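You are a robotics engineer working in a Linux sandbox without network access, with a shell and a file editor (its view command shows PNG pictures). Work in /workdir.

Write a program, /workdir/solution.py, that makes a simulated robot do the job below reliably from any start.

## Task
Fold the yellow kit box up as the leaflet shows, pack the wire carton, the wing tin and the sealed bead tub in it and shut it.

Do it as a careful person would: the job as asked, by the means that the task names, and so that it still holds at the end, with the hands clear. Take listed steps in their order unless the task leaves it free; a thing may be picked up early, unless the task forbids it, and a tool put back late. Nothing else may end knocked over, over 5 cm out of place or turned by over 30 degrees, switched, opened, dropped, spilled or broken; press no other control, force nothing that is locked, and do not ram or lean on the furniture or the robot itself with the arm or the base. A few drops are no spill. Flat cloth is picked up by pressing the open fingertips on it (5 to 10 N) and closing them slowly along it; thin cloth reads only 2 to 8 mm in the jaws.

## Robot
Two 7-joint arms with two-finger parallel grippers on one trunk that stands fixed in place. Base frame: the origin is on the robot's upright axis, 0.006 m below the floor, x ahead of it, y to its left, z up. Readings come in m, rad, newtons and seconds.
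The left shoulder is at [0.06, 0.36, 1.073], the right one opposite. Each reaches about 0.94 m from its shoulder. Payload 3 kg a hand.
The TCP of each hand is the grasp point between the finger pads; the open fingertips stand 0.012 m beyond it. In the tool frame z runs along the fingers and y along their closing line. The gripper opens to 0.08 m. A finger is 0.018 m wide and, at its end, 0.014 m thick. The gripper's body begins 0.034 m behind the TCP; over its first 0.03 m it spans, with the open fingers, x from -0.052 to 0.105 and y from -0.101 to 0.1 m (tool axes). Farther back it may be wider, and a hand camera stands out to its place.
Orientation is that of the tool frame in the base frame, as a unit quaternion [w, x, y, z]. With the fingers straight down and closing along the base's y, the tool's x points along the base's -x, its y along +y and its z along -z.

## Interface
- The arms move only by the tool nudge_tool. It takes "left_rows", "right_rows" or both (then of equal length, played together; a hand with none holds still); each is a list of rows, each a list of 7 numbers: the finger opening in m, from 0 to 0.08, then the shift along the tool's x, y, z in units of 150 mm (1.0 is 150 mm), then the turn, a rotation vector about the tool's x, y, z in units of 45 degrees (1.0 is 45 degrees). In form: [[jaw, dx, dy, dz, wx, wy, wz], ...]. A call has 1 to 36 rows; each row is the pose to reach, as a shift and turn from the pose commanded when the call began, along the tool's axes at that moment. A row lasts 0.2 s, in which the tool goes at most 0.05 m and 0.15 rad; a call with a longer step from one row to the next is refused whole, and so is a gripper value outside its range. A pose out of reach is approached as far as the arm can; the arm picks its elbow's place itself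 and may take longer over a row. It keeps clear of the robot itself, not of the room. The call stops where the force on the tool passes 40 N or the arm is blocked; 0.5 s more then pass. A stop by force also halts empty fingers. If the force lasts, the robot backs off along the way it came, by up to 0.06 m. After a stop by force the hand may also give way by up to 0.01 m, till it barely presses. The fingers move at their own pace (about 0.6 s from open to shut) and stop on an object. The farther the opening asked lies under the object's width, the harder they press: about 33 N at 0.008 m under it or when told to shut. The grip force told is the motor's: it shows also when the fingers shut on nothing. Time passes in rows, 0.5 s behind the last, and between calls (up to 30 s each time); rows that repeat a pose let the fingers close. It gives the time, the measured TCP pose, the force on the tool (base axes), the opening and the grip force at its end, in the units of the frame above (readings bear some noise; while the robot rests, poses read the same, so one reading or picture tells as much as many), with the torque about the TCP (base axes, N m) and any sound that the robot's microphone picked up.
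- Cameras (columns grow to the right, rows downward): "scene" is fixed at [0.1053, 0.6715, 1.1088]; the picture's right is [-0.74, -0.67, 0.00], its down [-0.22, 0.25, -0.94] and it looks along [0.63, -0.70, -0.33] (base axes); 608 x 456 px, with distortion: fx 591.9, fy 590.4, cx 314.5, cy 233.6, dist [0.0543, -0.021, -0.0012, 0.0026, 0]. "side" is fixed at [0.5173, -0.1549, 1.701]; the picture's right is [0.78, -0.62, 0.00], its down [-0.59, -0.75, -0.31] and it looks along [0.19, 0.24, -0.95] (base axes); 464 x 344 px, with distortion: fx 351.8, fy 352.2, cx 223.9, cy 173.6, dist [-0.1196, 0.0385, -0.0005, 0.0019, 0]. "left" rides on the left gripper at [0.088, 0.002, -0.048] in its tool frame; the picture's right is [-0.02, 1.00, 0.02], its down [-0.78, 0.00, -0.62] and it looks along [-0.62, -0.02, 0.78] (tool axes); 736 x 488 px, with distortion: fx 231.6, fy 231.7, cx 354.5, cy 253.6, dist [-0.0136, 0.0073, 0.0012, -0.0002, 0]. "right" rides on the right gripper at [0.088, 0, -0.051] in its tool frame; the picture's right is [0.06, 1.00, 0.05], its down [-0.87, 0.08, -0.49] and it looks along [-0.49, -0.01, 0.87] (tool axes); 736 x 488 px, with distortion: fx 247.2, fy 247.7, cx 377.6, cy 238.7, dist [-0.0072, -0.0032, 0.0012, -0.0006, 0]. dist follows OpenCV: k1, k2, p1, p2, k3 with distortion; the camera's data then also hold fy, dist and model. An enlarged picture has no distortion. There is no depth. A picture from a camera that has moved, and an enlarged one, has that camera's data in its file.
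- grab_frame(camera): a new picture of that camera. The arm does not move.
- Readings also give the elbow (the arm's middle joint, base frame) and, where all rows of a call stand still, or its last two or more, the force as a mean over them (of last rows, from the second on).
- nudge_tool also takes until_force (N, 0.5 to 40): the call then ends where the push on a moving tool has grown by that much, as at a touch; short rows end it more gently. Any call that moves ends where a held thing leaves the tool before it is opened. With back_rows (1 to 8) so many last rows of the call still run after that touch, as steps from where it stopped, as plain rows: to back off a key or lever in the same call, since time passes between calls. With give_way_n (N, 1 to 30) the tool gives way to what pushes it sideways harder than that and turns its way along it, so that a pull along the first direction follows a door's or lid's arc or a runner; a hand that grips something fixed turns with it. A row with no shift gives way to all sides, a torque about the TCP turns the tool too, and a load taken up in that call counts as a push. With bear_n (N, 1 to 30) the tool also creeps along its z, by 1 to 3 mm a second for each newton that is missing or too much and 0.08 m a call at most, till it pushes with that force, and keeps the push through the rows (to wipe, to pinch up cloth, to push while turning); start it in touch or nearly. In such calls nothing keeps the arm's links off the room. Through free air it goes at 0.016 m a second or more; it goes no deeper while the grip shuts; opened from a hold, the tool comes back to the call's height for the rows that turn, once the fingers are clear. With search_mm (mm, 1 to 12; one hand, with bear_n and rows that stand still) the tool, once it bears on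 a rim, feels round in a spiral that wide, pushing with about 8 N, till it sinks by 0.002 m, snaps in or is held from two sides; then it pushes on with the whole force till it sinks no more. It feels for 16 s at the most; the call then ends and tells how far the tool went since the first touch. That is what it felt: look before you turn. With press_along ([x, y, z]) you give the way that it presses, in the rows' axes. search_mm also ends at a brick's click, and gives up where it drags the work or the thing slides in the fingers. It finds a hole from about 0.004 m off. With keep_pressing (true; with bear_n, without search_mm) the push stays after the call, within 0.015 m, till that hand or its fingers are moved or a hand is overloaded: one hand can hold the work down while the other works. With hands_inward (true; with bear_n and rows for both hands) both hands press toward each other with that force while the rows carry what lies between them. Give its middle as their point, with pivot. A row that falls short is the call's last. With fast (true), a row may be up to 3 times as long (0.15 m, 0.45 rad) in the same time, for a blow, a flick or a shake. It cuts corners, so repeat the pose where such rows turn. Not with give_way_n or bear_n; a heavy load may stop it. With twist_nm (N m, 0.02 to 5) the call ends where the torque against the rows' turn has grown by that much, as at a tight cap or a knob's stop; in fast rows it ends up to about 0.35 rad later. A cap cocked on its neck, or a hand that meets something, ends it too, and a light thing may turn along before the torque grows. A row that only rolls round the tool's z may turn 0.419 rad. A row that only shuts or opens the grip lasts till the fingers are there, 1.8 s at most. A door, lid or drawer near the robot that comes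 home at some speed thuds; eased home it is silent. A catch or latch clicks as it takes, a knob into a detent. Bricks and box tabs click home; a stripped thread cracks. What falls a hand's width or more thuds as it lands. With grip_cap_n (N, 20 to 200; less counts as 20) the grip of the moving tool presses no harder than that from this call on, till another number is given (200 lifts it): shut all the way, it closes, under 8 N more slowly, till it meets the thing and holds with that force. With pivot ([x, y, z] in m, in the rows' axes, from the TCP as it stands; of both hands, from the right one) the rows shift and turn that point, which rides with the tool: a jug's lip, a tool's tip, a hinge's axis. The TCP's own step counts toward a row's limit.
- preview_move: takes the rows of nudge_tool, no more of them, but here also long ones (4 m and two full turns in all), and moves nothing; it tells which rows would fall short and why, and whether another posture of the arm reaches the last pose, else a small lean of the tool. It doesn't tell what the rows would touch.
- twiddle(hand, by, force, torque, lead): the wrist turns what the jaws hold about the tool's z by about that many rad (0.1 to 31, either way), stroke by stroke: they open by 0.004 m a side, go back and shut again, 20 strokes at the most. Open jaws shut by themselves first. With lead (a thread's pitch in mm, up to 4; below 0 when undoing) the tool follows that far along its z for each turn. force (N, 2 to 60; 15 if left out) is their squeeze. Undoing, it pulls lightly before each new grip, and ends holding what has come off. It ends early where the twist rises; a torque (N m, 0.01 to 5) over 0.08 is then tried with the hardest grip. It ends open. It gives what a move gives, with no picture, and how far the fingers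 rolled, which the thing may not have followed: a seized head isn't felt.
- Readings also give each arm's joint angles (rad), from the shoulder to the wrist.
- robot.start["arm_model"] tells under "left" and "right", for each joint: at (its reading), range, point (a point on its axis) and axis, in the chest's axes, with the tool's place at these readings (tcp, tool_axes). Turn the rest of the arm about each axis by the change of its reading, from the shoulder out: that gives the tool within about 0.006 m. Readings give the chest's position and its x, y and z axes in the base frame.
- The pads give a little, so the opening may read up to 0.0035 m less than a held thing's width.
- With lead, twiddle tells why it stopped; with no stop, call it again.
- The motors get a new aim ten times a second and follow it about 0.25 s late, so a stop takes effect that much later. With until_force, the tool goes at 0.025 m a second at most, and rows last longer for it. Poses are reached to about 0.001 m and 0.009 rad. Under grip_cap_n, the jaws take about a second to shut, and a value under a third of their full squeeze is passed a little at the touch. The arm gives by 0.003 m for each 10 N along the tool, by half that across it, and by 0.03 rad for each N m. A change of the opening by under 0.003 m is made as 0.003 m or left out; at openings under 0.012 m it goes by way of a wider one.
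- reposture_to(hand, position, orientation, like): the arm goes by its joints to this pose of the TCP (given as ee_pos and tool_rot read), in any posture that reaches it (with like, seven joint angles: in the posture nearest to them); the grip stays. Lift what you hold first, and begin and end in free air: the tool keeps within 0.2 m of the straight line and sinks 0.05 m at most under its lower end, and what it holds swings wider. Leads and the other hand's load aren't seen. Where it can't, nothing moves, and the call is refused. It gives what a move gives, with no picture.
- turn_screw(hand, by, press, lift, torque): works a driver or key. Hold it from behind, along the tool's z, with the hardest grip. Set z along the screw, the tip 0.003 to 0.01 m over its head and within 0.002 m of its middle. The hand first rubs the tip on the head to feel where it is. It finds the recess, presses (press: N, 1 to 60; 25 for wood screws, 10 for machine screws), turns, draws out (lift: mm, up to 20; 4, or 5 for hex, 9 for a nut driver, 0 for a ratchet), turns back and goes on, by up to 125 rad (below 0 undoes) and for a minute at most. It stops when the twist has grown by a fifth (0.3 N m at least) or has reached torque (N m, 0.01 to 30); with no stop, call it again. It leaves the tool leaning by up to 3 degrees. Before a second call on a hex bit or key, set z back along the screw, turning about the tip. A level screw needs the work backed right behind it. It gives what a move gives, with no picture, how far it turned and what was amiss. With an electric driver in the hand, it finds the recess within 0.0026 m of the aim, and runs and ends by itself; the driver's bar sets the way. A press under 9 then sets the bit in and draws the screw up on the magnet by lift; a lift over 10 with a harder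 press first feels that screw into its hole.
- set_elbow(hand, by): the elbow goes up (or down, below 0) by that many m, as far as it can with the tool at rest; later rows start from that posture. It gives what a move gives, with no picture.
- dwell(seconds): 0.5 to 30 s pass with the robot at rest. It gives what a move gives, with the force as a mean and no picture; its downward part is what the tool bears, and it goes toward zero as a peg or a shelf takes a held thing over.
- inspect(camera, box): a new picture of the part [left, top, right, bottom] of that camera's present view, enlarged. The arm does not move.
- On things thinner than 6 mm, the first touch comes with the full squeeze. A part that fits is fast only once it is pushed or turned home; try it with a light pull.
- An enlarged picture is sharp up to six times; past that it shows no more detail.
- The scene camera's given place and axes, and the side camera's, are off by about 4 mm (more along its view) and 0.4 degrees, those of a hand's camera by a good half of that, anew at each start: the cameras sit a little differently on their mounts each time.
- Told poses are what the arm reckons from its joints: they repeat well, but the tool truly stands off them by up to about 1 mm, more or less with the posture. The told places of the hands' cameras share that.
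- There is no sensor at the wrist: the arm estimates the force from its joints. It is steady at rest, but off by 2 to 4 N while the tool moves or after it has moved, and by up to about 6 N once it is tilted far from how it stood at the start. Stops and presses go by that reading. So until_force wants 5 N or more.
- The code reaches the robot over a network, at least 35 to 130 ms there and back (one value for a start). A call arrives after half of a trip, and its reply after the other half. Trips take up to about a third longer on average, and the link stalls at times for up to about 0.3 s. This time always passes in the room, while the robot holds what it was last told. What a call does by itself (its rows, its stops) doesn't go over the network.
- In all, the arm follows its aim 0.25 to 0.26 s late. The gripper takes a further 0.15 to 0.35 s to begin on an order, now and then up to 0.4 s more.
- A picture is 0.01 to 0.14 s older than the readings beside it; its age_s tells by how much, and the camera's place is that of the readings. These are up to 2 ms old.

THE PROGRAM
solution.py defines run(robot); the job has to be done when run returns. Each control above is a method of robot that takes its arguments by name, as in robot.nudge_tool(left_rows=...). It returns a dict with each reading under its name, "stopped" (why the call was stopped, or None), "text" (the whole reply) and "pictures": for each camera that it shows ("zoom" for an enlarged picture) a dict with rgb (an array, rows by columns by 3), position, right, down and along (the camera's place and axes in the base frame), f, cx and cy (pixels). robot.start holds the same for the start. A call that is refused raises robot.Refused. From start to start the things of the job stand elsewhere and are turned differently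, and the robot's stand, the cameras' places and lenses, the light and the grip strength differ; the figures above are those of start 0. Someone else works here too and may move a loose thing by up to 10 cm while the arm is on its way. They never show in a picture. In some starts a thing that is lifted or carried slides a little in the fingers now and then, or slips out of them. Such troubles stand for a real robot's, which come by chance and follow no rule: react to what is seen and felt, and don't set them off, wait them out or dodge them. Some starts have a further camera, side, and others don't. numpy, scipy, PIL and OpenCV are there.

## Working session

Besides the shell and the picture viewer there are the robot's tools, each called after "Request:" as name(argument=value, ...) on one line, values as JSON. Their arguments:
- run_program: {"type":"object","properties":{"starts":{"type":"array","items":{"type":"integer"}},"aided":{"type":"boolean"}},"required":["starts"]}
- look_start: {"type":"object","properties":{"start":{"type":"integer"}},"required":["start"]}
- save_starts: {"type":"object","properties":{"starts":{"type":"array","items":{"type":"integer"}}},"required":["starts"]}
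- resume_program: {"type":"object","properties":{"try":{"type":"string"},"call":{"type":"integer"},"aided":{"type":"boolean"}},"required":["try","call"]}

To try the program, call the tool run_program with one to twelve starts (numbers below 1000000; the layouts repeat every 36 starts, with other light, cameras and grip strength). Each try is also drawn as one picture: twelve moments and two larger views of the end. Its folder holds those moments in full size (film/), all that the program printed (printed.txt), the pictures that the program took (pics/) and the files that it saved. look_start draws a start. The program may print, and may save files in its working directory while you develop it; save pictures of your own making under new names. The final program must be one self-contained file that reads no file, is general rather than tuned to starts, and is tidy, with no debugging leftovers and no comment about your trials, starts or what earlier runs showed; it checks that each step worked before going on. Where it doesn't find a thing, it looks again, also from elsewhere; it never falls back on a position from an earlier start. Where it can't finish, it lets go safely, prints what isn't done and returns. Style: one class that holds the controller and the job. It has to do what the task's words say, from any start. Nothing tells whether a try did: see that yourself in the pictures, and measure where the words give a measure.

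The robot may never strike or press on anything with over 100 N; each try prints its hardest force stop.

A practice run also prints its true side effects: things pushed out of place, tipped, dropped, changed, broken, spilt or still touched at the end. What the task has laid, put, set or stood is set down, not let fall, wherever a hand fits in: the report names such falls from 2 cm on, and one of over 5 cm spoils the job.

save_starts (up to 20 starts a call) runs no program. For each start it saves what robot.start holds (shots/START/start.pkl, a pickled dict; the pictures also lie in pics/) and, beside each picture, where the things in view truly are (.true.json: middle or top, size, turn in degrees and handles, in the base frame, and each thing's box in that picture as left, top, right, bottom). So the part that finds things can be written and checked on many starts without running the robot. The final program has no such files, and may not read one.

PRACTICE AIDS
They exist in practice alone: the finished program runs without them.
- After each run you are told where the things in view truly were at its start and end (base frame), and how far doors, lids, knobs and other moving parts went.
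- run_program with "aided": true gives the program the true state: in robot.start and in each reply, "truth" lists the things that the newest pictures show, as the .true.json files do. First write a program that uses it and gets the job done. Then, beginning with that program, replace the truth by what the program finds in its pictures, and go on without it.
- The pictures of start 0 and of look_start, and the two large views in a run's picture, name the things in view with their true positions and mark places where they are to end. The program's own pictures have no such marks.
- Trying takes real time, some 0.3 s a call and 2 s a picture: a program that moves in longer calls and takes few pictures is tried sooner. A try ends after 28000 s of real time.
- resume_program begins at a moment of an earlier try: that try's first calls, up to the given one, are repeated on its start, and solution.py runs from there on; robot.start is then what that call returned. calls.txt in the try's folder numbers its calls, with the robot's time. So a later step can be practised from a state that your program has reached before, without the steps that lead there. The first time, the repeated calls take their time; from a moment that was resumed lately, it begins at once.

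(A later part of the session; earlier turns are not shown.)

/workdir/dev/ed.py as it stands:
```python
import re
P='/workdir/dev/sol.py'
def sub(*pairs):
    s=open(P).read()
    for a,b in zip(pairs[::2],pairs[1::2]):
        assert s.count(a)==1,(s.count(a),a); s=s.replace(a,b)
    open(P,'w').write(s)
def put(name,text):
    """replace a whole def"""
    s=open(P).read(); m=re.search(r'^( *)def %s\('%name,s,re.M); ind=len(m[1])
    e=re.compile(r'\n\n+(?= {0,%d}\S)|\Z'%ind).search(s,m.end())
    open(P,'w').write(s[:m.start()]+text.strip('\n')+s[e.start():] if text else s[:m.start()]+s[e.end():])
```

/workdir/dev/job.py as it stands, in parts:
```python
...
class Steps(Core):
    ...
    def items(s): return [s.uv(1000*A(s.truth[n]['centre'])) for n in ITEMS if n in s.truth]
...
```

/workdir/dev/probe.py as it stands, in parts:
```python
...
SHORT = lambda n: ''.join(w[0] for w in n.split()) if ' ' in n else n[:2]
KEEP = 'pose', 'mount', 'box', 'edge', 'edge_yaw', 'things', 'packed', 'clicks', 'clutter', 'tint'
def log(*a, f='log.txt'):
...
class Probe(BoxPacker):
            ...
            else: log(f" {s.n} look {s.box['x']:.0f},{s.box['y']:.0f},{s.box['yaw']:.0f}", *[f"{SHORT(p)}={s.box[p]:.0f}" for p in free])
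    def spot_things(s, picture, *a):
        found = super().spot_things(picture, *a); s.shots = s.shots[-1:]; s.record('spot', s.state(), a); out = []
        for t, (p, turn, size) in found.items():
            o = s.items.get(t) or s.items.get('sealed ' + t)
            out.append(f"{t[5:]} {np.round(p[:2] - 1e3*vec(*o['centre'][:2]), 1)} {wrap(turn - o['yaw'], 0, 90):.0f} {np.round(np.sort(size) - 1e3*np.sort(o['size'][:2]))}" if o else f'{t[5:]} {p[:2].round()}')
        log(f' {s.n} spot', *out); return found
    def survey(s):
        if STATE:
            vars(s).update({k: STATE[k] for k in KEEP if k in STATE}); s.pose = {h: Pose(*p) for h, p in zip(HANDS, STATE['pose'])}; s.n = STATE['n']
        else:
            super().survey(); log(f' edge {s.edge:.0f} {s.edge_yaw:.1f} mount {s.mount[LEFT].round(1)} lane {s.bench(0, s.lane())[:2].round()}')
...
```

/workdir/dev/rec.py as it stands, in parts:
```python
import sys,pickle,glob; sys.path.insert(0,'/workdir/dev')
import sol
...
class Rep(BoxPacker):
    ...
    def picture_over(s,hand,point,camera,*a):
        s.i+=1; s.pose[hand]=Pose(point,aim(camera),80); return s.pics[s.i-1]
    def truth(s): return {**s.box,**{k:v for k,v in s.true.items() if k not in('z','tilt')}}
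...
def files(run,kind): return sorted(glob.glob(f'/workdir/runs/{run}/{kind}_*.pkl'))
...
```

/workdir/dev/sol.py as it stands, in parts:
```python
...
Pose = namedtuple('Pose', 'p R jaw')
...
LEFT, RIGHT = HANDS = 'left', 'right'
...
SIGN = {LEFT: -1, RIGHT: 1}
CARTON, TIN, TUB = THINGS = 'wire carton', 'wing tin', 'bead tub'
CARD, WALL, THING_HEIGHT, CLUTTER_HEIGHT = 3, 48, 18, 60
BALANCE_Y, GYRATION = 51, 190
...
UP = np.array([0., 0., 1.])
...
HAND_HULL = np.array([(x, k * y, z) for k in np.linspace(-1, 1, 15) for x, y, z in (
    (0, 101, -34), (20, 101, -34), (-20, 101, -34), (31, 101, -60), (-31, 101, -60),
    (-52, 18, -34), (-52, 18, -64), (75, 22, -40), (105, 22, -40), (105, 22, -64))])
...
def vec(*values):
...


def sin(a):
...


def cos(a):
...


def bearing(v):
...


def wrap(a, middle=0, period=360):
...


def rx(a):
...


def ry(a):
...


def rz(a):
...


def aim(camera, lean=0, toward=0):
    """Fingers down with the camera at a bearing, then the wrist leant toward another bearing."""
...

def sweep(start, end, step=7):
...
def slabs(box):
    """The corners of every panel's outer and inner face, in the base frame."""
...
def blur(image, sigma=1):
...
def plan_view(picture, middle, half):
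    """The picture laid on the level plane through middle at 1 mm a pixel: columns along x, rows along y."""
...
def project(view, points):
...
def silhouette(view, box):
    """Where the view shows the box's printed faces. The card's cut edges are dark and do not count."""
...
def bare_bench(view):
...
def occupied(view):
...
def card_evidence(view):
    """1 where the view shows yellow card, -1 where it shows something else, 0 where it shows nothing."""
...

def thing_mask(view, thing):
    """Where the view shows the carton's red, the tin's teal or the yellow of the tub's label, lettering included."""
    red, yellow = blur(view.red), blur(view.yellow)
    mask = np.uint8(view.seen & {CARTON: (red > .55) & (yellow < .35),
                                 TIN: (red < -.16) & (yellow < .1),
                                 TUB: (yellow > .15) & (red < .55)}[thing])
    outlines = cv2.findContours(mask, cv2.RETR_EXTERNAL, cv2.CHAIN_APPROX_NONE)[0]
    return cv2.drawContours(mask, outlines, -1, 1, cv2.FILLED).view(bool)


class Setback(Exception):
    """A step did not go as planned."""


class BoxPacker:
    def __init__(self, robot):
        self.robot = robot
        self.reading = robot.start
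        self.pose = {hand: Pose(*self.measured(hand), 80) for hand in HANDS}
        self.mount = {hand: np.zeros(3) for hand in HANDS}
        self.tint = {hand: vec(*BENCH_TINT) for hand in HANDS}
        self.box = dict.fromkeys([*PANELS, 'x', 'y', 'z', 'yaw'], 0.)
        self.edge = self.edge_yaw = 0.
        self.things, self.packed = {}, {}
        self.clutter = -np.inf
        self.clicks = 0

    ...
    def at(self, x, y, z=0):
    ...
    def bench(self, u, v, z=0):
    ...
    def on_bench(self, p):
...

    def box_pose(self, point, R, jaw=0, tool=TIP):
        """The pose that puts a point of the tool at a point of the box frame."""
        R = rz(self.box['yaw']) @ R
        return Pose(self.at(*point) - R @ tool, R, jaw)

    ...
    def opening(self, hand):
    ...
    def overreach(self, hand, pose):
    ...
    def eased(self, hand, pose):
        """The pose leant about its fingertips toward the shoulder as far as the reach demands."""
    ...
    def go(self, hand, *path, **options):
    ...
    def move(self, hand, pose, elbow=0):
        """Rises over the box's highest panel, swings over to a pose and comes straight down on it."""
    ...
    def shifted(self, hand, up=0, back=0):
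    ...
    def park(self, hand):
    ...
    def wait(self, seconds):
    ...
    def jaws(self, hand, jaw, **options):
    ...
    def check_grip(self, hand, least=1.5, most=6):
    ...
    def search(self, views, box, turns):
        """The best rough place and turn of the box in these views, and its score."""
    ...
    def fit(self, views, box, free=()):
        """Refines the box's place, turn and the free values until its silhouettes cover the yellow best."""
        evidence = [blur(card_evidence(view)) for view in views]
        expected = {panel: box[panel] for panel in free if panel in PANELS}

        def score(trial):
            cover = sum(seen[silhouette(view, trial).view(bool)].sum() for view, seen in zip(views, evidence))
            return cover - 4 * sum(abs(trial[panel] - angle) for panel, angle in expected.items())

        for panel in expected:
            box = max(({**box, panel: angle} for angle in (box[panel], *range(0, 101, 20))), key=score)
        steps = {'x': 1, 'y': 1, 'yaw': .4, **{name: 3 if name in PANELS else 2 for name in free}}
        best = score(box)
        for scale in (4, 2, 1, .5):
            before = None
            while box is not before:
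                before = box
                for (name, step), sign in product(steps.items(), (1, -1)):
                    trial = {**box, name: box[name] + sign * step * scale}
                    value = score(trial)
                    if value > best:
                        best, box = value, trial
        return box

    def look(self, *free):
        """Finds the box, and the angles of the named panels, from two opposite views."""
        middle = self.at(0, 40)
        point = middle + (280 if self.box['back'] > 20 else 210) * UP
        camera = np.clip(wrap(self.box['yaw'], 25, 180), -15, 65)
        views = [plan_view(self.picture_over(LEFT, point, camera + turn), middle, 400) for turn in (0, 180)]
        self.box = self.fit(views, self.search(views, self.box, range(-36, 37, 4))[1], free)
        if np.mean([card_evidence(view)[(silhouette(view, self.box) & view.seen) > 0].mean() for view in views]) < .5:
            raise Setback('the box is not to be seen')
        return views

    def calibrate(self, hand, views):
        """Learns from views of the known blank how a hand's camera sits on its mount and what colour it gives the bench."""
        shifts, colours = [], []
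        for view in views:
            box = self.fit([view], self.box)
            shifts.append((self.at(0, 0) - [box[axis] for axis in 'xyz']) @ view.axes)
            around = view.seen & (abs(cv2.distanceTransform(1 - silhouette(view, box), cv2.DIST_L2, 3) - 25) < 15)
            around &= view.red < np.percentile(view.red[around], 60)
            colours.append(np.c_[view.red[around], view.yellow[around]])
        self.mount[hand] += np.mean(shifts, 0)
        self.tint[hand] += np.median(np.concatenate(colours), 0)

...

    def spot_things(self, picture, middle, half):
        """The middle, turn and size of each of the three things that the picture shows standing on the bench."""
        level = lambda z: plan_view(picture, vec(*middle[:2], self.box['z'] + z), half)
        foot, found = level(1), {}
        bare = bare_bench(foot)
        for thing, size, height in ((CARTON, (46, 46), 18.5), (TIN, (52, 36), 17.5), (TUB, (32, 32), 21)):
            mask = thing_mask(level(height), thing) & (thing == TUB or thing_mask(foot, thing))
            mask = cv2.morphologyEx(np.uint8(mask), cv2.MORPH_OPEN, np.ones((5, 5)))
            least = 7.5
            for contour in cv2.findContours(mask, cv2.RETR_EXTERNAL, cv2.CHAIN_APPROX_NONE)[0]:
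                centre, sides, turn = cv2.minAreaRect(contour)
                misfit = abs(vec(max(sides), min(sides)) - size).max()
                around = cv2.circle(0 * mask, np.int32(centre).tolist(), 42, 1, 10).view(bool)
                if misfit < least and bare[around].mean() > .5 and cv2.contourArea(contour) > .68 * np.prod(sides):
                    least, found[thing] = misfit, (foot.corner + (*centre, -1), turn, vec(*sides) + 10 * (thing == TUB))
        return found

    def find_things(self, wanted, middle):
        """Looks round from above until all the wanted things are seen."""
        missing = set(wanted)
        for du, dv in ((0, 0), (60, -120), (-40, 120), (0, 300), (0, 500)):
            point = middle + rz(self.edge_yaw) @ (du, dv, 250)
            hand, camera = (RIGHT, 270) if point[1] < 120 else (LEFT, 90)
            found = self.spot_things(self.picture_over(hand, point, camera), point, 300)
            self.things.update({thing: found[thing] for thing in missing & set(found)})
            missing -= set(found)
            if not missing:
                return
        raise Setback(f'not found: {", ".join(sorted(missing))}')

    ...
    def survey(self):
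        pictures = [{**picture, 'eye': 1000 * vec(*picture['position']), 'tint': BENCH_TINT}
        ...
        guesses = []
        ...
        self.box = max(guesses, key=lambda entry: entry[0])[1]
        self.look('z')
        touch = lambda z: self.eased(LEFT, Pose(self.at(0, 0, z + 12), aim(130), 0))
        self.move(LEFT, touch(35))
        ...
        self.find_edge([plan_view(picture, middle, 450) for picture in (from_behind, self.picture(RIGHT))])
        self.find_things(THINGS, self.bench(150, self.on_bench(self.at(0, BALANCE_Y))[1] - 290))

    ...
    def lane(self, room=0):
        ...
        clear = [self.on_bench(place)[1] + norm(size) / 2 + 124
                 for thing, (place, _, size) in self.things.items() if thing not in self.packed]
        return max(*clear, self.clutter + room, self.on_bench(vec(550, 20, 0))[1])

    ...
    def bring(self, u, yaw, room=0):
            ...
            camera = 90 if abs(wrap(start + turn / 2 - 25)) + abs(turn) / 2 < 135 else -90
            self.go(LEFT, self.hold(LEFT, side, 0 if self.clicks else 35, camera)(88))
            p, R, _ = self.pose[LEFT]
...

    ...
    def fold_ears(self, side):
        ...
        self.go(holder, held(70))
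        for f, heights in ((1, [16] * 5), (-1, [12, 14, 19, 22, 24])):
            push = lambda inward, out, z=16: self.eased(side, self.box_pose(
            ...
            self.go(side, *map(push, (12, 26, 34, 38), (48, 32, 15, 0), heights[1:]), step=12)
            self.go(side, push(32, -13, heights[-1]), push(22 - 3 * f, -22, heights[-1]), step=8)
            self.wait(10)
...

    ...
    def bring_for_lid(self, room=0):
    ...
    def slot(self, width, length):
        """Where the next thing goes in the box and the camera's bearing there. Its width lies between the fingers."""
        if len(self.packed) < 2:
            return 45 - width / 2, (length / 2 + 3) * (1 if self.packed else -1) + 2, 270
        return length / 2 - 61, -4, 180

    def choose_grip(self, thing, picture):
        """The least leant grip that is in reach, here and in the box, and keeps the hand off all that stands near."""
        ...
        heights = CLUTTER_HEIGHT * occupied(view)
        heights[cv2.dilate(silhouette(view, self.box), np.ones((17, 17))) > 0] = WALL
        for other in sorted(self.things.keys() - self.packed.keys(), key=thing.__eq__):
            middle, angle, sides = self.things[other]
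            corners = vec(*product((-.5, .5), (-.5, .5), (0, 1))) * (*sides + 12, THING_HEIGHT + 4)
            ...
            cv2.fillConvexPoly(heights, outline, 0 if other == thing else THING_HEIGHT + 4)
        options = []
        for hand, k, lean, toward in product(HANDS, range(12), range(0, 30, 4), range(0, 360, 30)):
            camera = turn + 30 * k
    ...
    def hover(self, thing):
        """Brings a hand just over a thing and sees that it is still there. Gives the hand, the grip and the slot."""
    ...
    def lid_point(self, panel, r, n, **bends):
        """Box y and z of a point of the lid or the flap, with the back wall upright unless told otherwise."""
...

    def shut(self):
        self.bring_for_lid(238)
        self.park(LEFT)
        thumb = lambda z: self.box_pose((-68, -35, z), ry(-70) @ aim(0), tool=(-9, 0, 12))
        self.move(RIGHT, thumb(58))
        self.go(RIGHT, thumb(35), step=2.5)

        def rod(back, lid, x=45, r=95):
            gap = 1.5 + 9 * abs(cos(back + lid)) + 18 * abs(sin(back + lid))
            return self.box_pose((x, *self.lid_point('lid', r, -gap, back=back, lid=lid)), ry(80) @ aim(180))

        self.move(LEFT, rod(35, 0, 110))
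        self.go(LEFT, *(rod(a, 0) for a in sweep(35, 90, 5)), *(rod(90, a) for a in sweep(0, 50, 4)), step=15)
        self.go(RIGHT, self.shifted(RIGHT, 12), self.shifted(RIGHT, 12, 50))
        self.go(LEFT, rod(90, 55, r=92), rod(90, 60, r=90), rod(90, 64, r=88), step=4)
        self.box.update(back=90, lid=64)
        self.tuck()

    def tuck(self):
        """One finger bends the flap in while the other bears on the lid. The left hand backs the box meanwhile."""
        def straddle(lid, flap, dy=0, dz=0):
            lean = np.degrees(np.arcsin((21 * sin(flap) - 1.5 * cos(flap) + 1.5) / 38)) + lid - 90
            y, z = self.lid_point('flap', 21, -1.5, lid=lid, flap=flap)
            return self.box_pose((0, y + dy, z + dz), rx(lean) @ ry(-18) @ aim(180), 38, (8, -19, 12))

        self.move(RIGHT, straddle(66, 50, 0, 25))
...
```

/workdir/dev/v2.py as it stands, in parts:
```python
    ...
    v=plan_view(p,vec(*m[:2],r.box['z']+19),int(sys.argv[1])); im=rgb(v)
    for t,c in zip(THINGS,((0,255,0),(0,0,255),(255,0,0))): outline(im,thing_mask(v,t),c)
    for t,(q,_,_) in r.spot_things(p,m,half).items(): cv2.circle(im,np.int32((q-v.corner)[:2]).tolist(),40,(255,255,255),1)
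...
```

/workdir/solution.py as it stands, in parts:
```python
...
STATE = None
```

```bash
cd /workdir/dev && cat > /tmp/e.py <<'EOF'
import sys; sys.path.insert(0,'/workdir/dev')
from ed import *
put('thing_mask','''
def thing_mask(view, thing):
    """The small patches of the carton's red, the tin's teal or the yellow of the tub's label, lettering included."""
    red, yellow = blur(view.red), blur(view.yellow)
    coloured = np.uint8(view.seen & {CARTON: (red > .3) & (yellow < .35 * red - .08),
                                     TIN: (red < -.16) & (yellow < .1),
                                     TUB: (yellow > .15) & (yellow > .8 * red)}[thing])
    mask = 0 * coloured
    for outline in cv2.findContours(coloured, cv2.RETR_LIST, cv2.CHAIN_APPROX_NONE)[0]:
        if -6000 < cv2.contourArea(outline, oriented=True) < 0:
            cv2.fillPoly(mask, [outline], 1)
    return mask
''')
put('spot_things','''
    def spot_things(self, picture, middle, half):
        """The middle, turn and size of each of the three things that the picture shows on the bench or the card."""
        level = lambda z: plan_view(picture, vec(*middle[:2], self.box['z'] + z), half)
        foot, found = level(0), {}
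        ground = bare_bench(foot) | silhouette(foot, self.box)
        for thing, (size, low, high) in PATCHES.items():
            mask = thing_mask(level(low), thing) & thing_mask(level(high), thing)
            mask = cv2.morphologyEx(mask, cv2.MORPH_OPEN, np.ones((5, 5)))
            least = 7.5
            for contour in cv2.findContours(mask, cv2.RETR_EXTERNAL, cv2.CHAIN_APPROX_NONE)[0]:
                centre, sides, turn = cv2.minAreaRect(contour)
                misfit = abs(vec(max(sides), min(sides)) - size).max()
                around = cv2.circle(0 * mask, np.int32(centre).tolist(), 42, 1, 10).view(bool)
                if misfit < least and ground[around].mean() > .5 and cv2.contourArea(contour) > .68 * np.prod(sides):
                    least, found[thing] = misfit, (foot.corner + (*centre, 0), turn, vec(*sides) + 10 * (thing == TUB))
        return found
''')
sub("CARD, WALL,","PATCHES = {CARTON: ((46, 46), 1, 18.5), TIN: ((53, 37), 12, 17.5), TUB: ((32, 32), 21, 21)}  # size, from and to height\nCARD, WALL,",
"self.picture_over(hand, point, camera), point, 300)","self.picture_over(hand, point, camera), point if dv > 0 else middle, 220)",
"self.bench(150, self.on_bench(self.at(0, BALANCE_Y))[1] - 290)","self.bench(160, self.on_bench(middle)[1] - 280)",
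"""        for view in views:
            box = self.fit([view], self.box)
""","""        for view, free in product(views, ('', 'z')):
            _, box = self.fit([view], self.box, free)
""",
"for angle in (box[panel], *range(0, 101, 20))","for angle in (box[panel], *range(0, 91, 15))",
"                    if value > best:","                    if value > best and max(trial['front'], trial['back']) < 91:",
"                        best, box = value, trial\n        return box","                        best, box = value, trial\n        return best, box",
"until its silhouettes cover the yellow best.","until it covers the yellow best. Gives its score too.",
"self.box = dict.fromkeys(","self.box = dict.fromkeys(",
"        self.edge = self.edge_yaw = 0.\n","        self.last_seen = dict(self.box)\n        self.edge = self.edge_yaw = 0.\n",
"        self.look('z')\n","        self.last_seen = dict(self.box)\n        self.look('z')\n",
"for f, heights in ((1, [16] * 5), (-1, [12, 14, 19, 22, 24])):","for f, heights, last in ((1, [16] * 5, (19, -22)), (-1, [12, 14, 19, 22, 24], (28 + 2 * g, 2 * g - 18))):",
"push(22 - 3 * f, -22, heights[-1])","push(*last, heights[-1])",
"(length / 2 + 3) * (1 if self.packed else -1) + 2, 270","30 if self.packed else -27, 270",
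"0 if self.clicks else 35","-15 if self.clicks else 35")
put('look','''
    def look(self, *free):
        """Finds the box, and the angles of the named panels, from two opposite views; the lid also from the side."""
        for higher in (0, 30, 60):
            middle = self.at(0, 40)
            point = middle + (higher + (280 if self.box['back'] > 20 else 210)) * UP
            camera = np.clip(wrap(self.box['yaw'], 25, 180), -15, 65)
            views = [plan_view(self.picture_over(LEFT, point, camera + turn), middle, 400) for turn in (0, 180)]
            guesses = (self.search(views, box, range(-60 - 2 * higher, 61 + 2 * higher, 4))[1]
                       for box in (self.box, self.last_seen))
            _, self.box = max((self.fit(views, guess, free) for guess in guesses), key=lambda entry: entry[0])
            cover = np.concatenate([card_evidence(view)[(silhouette(view, self.box) & view.seen) > 0] for view in views])
            if cover.size and cover.mean() > .5 and norm(self.at(0, 40) - middle) < 90:
                break
        else:
            raise Setback('the box is not to be seen')
        if self.box['lid'] > 60:
            views.append(plan_view(self.picture_over(LEFT, self.at(130, -20, 115), self.box['yaw']), middle + WALL * UP, 400))
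            _, self.box = self.fit(views, self.box, free)
        self.last_seen = dict(self.box)
        return views
''')
sub("""        heights[cv2.dilate(silhouette(view, self.box), np.ones((17, 17))) > 0] = WALL
        for other in sorted(self.things.keys() - self.packed.keys(), key=thing.__eq__):
""","""        heights[cv2.dilate(silhouette(view, self.box), np.ones((17, 17))) > 0] = 0
        for other in sorted(self.things, key=thing.__eq__):
""","""        options = []
        for hand, k""","""        for slab in slabs(self.box):
            corners = np.int32(slab.reshape(-1, 3) - view.corner)
            cv2.fillConvexPoly(heights, cv2.convexHull(corners[:, :2].copy()), int(corners[:, 2].max()))
        options = []
        for hand, k""")
put('choose_grip','''
    def height_map(self, view, thing):
        """How high all that stands round a thing may be, for each pixel of the view."""
        heights = CLUTTER_HEIGHT * occupied(view)
        heights[cv2.dilate(silhouette(view, self.box), np.ones((17, 17))) > 0] = 0
        for other in sorted(self.things, key=thing.__eq__):
            middle, angle, sides = self.things[other]
            corners = vec(*product((-.5, .5), (-.5, .5), (0, 1))) * (*sides + 12, THING_HEIGHT)
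            outline = cv2.convexHull(np.int32(project(view, middle + corners @ rz(angle).T)))
            cv2.fillConvexPoly(heights, outline, 0 if other == thing else THING_HEIGHT)
        for slab in slabs(self.box):
            corners = np.int32(slab.reshape(-1, 3) - view.corner)
            panel = cv2.fillConvexPoly(0 * heights, cv2.convexHull(corners[:, :2].copy()), int(corners[:, 2].max()))
            heights = np.maximum(heights, cv2.dilate(panel, np.ones((5, 5))))
        return heights

    def choose_grip(self, thing, picture):
        """The least leant grip that is in reach, here and in the box, and keeps the hand off all that stands near."""
        place, turn, size = self.things[thing]
        view = plan_view(picture, place, 150)
        heights = self.height_map(view, thing)
        options = []
        for hand, k, lean, toward in product(HANDS, range(12), range(0, 30, 4), range(0, 360, 30)):
            camera = turn + 30 * k
            if (k % 3 and thing != TUB or abs(lean * sin(toward)) > 8.5 or toward and not lean
                    or abs(wrap(camera - 180 - 60 * SIGN[hand])) > 140):
                continue
            length, width = np.roll(size, k // 3)
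            R = aim(camera, lean, camera + toward)
            pose = Pose(place + (10 + lean / 8) * UP - R @ (0, 0, 7), R, min(80, width + 16))
            x, y, heading = self.slot(width, length)
            far = max(self.overreach(hand, pose), self.overreach(hand, self.box_pose((x, y, 8), aim(heading))))
            fingers = [(side, end * (pose.jaw / 2 + thick), z) for side in (-9, 9) for end in (-1, 1)
                       for thick, z in ((0, 7), (7, 7), (14, 7), (20, -8), (26, -23))]
            hull = pose.p + np.r_[HAND_HULL, fingers] @ R.T - view.corner
            depth = heights[np.int32(hull[:, 1]), np.int32(hull[:, 0])] + 1 - hull[:, 2]
            cost = lean + 2 * abs(lean * sin(toward)) + 10 * max(0, far) + 10 * np.maximum(depth, 0).sum()
            cost += abs(wrap(camera - heading - self.box['yaw'])) / 60 + 3 * (hand == LEFT)
            options.append((cost, hand, pose, (x, y, heading)))
        return min(options, key=lambda option: option[0])[1:]
''')
put('pack','''
    def carry(self, hand, thing, *path):
        """Moves a held thing and feels that it is still there. If it is gone, it is to be looked for under the hand."""
        for pose in path:
            while self.go(hand, pose, step=20):
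                self.things[thing] = (vec(*self.pose[hand].p[:2], self.box['z']), *self.things[thing][1:])
                self.go(hand, *[self.pose[hand]] * 6)
                self.check_grip(hand, 28, 62)

    def pack(self, thing):
        self.bring_for_lid()
        hand, pose, (x, y, heading) = self.hover(thing)
        if self.go(hand, pose, until_force=10):
            raise Setback(f'the fingers met something at the {thing}')
        self.jaws(hand, 0, grip_cap_n=20)
        self.check_grip(hand, 28, 62)
        width, droop = self.opening(hand), 28 * norm(pose.R[:2, 2])
        over = lambda z: self.box_pose((x, y, z), aim(heading))
        lifted, above = self.shifted(hand, 58 + droop), over(64 + droop)
        first, last = (wrap(bearing(p.R[:, 0]), 180 + 60 * SIGN[hand]) for p in (pose, above))
        path = [Pose(lifted.p, aim(a), 0) for a in sweep(first, last, 60)]
        path += [Pose(p, above.R, 0) for p in np.linspace(lifted.p, above.p, 4)[1:-1]]
        try:
            self.carry(hand, thing, lifted, *(self.eased(hand, p) for p in path), above, over(28 + droop))
        except Setback:
            if self.opening(hand) > 28:
                self.go(hand, self.shifted(hand, lifted.p[2] - self.pose[hand].p[2]), lifted, pose, step=15)
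            raise
        self.go(hand, over(7), step=3, until_force=9)
        self.things[thing] = (self.at(x, y), *self.things[thing][1:])
        self.check_grip(hand, 28, 62)
        self.jaws(hand, width + 7, grip_cap_n=200)
        self.go(hand, self.shifted(hand, 60), step=12)
        self.packed.append(thing)
''')
sub("self.things, self.packed = {}, {}","self.things, self.packed = {}, []",
"""for thing, (place, _, size) in self.things.items() if thing not in self.packed]""","""for place, _, size in self.things.values() if not self.in_box(place)]""",
"""    def box_pose(""","""    def in_box(self, p):
        return abs((p - self.at(0, 0)) @ rz(self.box['yaw'])).max() < 70

    def box_pose(""")
put('shut','''
    def shut(self):
        if self.box['back'] + self.box['lid'] < 160:
            self.swing_lid()
            self.tuck_flap()
        self.press_lid()

    def swing_lid(self):
        """The left hand swings the lid over until its wings are in. The right one holds the box down as long as it can."""
        self.bring_for_lid(238)
        self.park(LEFT)
        thumb = lambda z: self.box_pose((-68, -35, z), ry(-70) @ aim(0), tool=(-9, 0, 12))
        self.move(RIGHT, thumb(58))
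        self.go(RIGHT, thumb(35), step=2.5)

        def rod(back, lid, x=45, r=95):
            gap = 1.5 + 9 * abs(cos(back + lid)) + 18 * abs(sin(back + lid))
            return self.box_pose((x, *self.lid_point('lid', r, -gap, back=back, lid=lid)), ry(80) @ aim(180))

        self.move(LEFT, rod(35, 0, 110))
        self.go(LEFT, *(rod(a, 0) for a in sweep(35, 90, 5)), *(rod(90, a) for a in sweep(0, 50, 4)), step=15)
        self.go(RIGHT, self.shifted(RIGHT, 12), self.shifted(RIGHT, 12, 50))
        self.go(LEFT, rod(90, 55, r=92), rod(90, 60, r=90), rod(90, 64, r=88), step=4)
        self.box.update(back=50, lid=37)
''')
put('tuck','''
    def tuck_flap(self):
        """One finger bends the flap in while the other bears on the lid. The left hand backs the box meanwhile."""
        def straddle(lid, flap, dy=0, dz=0):
            lean = np.degrees(np.arcsin((21 * sin(flap) - 1.5 * cos(flap) + 1.5) / 38)) + lid - 90
            y, z = self.lid_point('flap', 21, -1.5, lid=lid, flap=flap)
            return self.box_pose((-25, y + dy, z + dz), rx(lean) @ ry(-22) @ aim(180), 38, (8, -19, 12))

        self.move(RIGHT, straddle(66, 50, 0, 25))
        self.go(RIGHT, straddle(66, 50), step=5)
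        self.go(LEFT, self.shifted(LEFT, 12), self.shifted(LEFT, 12, 70))
        backing = lambda y, x=-15: self.box_pose((x, y, 36), rx(-18) @ ry(30) @ aim(90), tool=(-9, 0, 12))
        self.park(LEFT)
        self.move(LEFT, backing(125, 60))
        self.go(LEFT, backing(95))
        self.go(LEFT, backing(73), step=5)
        self.go(RIGHT, *(straddle(66, a) for a in range(50, 106, 5)), *(straddle(a, 105) for a in range(66, 78)),
                straddle(77, 105), straddle(77, 105, -7, 1), step=4)
        self.go(LEFT, backing(95), backing(125, 60))
        self.park(LEFT)
        self.box.update(back=86, lid=81, flap=90)

    def press_lid(self):
        press = lambda z: self.box_pose((-25, -35, z), rx(-10) @ ry(-22) @ aim(180), 38, (8, 19, 12))
        if norm(self.pose[RIGHT].p - press(75).p) > 60:
            self.park(LEFT)
            self.move(RIGHT, press(95))
        self.go(RIGHT, press(72), step=4)
        self.go(RIGHT, press(WALL - 1), step=2)
        self.wait(15)
        self.go(RIGHT, press(80), step=8)
        self.box.update(back=87, lid=94, flap=86)
''')
sub("CARD, WALL, THING_HEIGHT, CLUTTER_HEIGHT = 3, 48, 18, 60","CARD, WALL, THING_HEIGHT, CLUTTER_HEIGHT = 3, 48, 22, 60")
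s=open('probe.py').read().replace("'clutter', 'tint'","'clutter', 'tint', 'last_seen'").replace("s.n = STATE['n']","s.n = STATE['n']; s.packed = list(s.packed); s.last_seen = dict(s.box)"); open('probe.py','w').write(s)
s=open('rec.py').read().replace("s.i=0;","s.i=0; s.last_seen=getattr(s,'last_seen',dict(s.box));").replace("return s.pics[s.i-1]","return s.pics[(s.i-1)%len(s.pics)]"); open('rec.py','w').write(s)
EOF
python3 /tmp/e.py; cat > t6.py <<'EOF'
from rec import *
import collections
fs=[f for run in sys.argv[1:] for f in files(run,'spot') if not('057_start16' in f and int(f[-7:-4])>340)]
E=collections.defaultdict(list)
for f in fs:
    r=Rep(f); m,half=r.d['args']; half=min(half,220); F=r.spot_things(r.pics[-1],m,half)
    for t in THINGS:
        o=r.items.get(t) or r.items.get('sealed '+t)
        if not o: continue
        c=1e3*vec(*o['centre'])
        if t in F:
            p,turn,size=F[t]; e=(norm((p-c)[:2]),*(np.sort(size)-1e3*np.sort(o['size'][:2])),0 if t==TUB else abs(wrap(turn-o['yaw'],0,90))); E[t].append(e)
            if e[0]>4.5 or e[3]>4: print('ERR',f[14:-13],f[-7:-4],t[5:],vec(*e),r.in_box(c))
        elif norm((c-m)[:2])<(110 if int(f[-7:-4])<60 else 15): print('MISS',f[14:-13],f[-7:-4],t[5:])
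print(*[f'{t} n{len(e)} {np.mean(e,0)} |' for t,e in sorted(E.items())])
EOF
python3 t6.py '055*' '057*' '061*'; python3 - <<'EOF'
import sys; sys.path.insert(0,'/workdir/dev')
from rec import *
r=Rep('/workdir/runs/061_start16/look_521.pkl')
def st(lid,flap,dy,dz):
    lean = np.degrees(np.arcsin((21 * sin(flap) - 1.5 * cos(flap) + 1.5) / 38)) + lid - 90
    y, z = r.lid_point('flap', 21, -1.5, lid=lid, flap=flap); print(lean,y+dy,z+dz,(vec(0,y+dy,z+dz)+rx(lean)@(0,38,0)))
st(77,105,-7,1)
EOF
```

```text
MISS 055_start15 029 tub
MISS 055_start6 029 carton
ERR 055_start8 028 tub [208.3  -5.   -4.    0. ] False
MISS 057_start0 319 carton
MISS 057_start0 348 tub
ERR 057_start0 359 tub [5.4 0.  0.  0. ] False
ERR 057_start0 400 tin [ 6.6  6.4 -3.2  0.6] False
MISS 057_start16 326 tub
ERR 057_start8 028 tub [208.9  -5.   -4.    0. ] False
MISS 061_start1 402 tub
ERR 061_start1 405 tin [6.9 6.9 5.8 1.3] False
ERR 061_start1 443 tin [ 5.8 -0.9  2.   0. ] False
ERR 061_start1 458 tin [ 5.3 -1.2  2.2  1. ] False
MISS 061_start16 336 tub
ERR 061_start16 393 tub [4.8 1.  1.  0. ] True
MISS 061_start16 404 carton
MISS 061_start2 028 tub
MISS 061_start2 327 tub
MISS 061_start3 029 tub
ERR 061_start3 032 tin [289.7   4.9  -4.7  36. ] False
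ERR 061_start3 317 carton [ 5.4 -2.5  0.8  0.7] False
MISS 061_start3 317 tin
ERR 061_start3 347 carton [ 5.5 -2.4  1.1  0.6] False
MISS 061_start3 347 tin
MISS 061_start3 392 tub
ERR 061_start3 395 tin [391.4   4.1   4.7   2.7] True
ERR 061_start6 445 tub [ 5.6 -1.   0.   0. ] True
ERR 061_start6 455 tin [ 5.8 -2.2  1.5  0.2] False
ERR 061_start6 460 tub [ 5.7 -1.   0.   0. ] True
ERR 061_start8 028 tub [208.9  -5.   -4.    0. ] False
MISS 061_start8 345 tin
ERR 061_start8 377 tin [392.5   4.7  -3.1  15.9] True
bead tub n57 [13.  -1.  -0.4  0. ] | wing tin n65 [18.9  2.   1.8  1.4] | wire carton n58 [2.1 1.1 2.2 0.6] |
22.696481451103494 -65.65741542621241 56.37893361527928 [  0.  -30.6  71. ]
```

```bash
cd /workdir && ls dev && wc dev/sol.py
```

```text
B
D
F
L
S
V
a.py
col.py
core.py
e1.py
e2.py
e3.py
e4.py
e5.py
e6.py
e7.py
e8.py
ed.py
j1.py
j2.py
j3.py
j4.py
job.py
job_v1.py
kin.py
lay.pkl
lay.py
lib0.py
m.py
mock.py
mont.py
probe.py
rec.py
rect.py
sol.py
sol0.py
sol_057.py
sol_061.py
t1.py
t2.py
t3.py
t4.py
t5.py
t6.py
t7.py
util.py
v1.py
v2.py
  975  6052 48732 dev/sol.py
```

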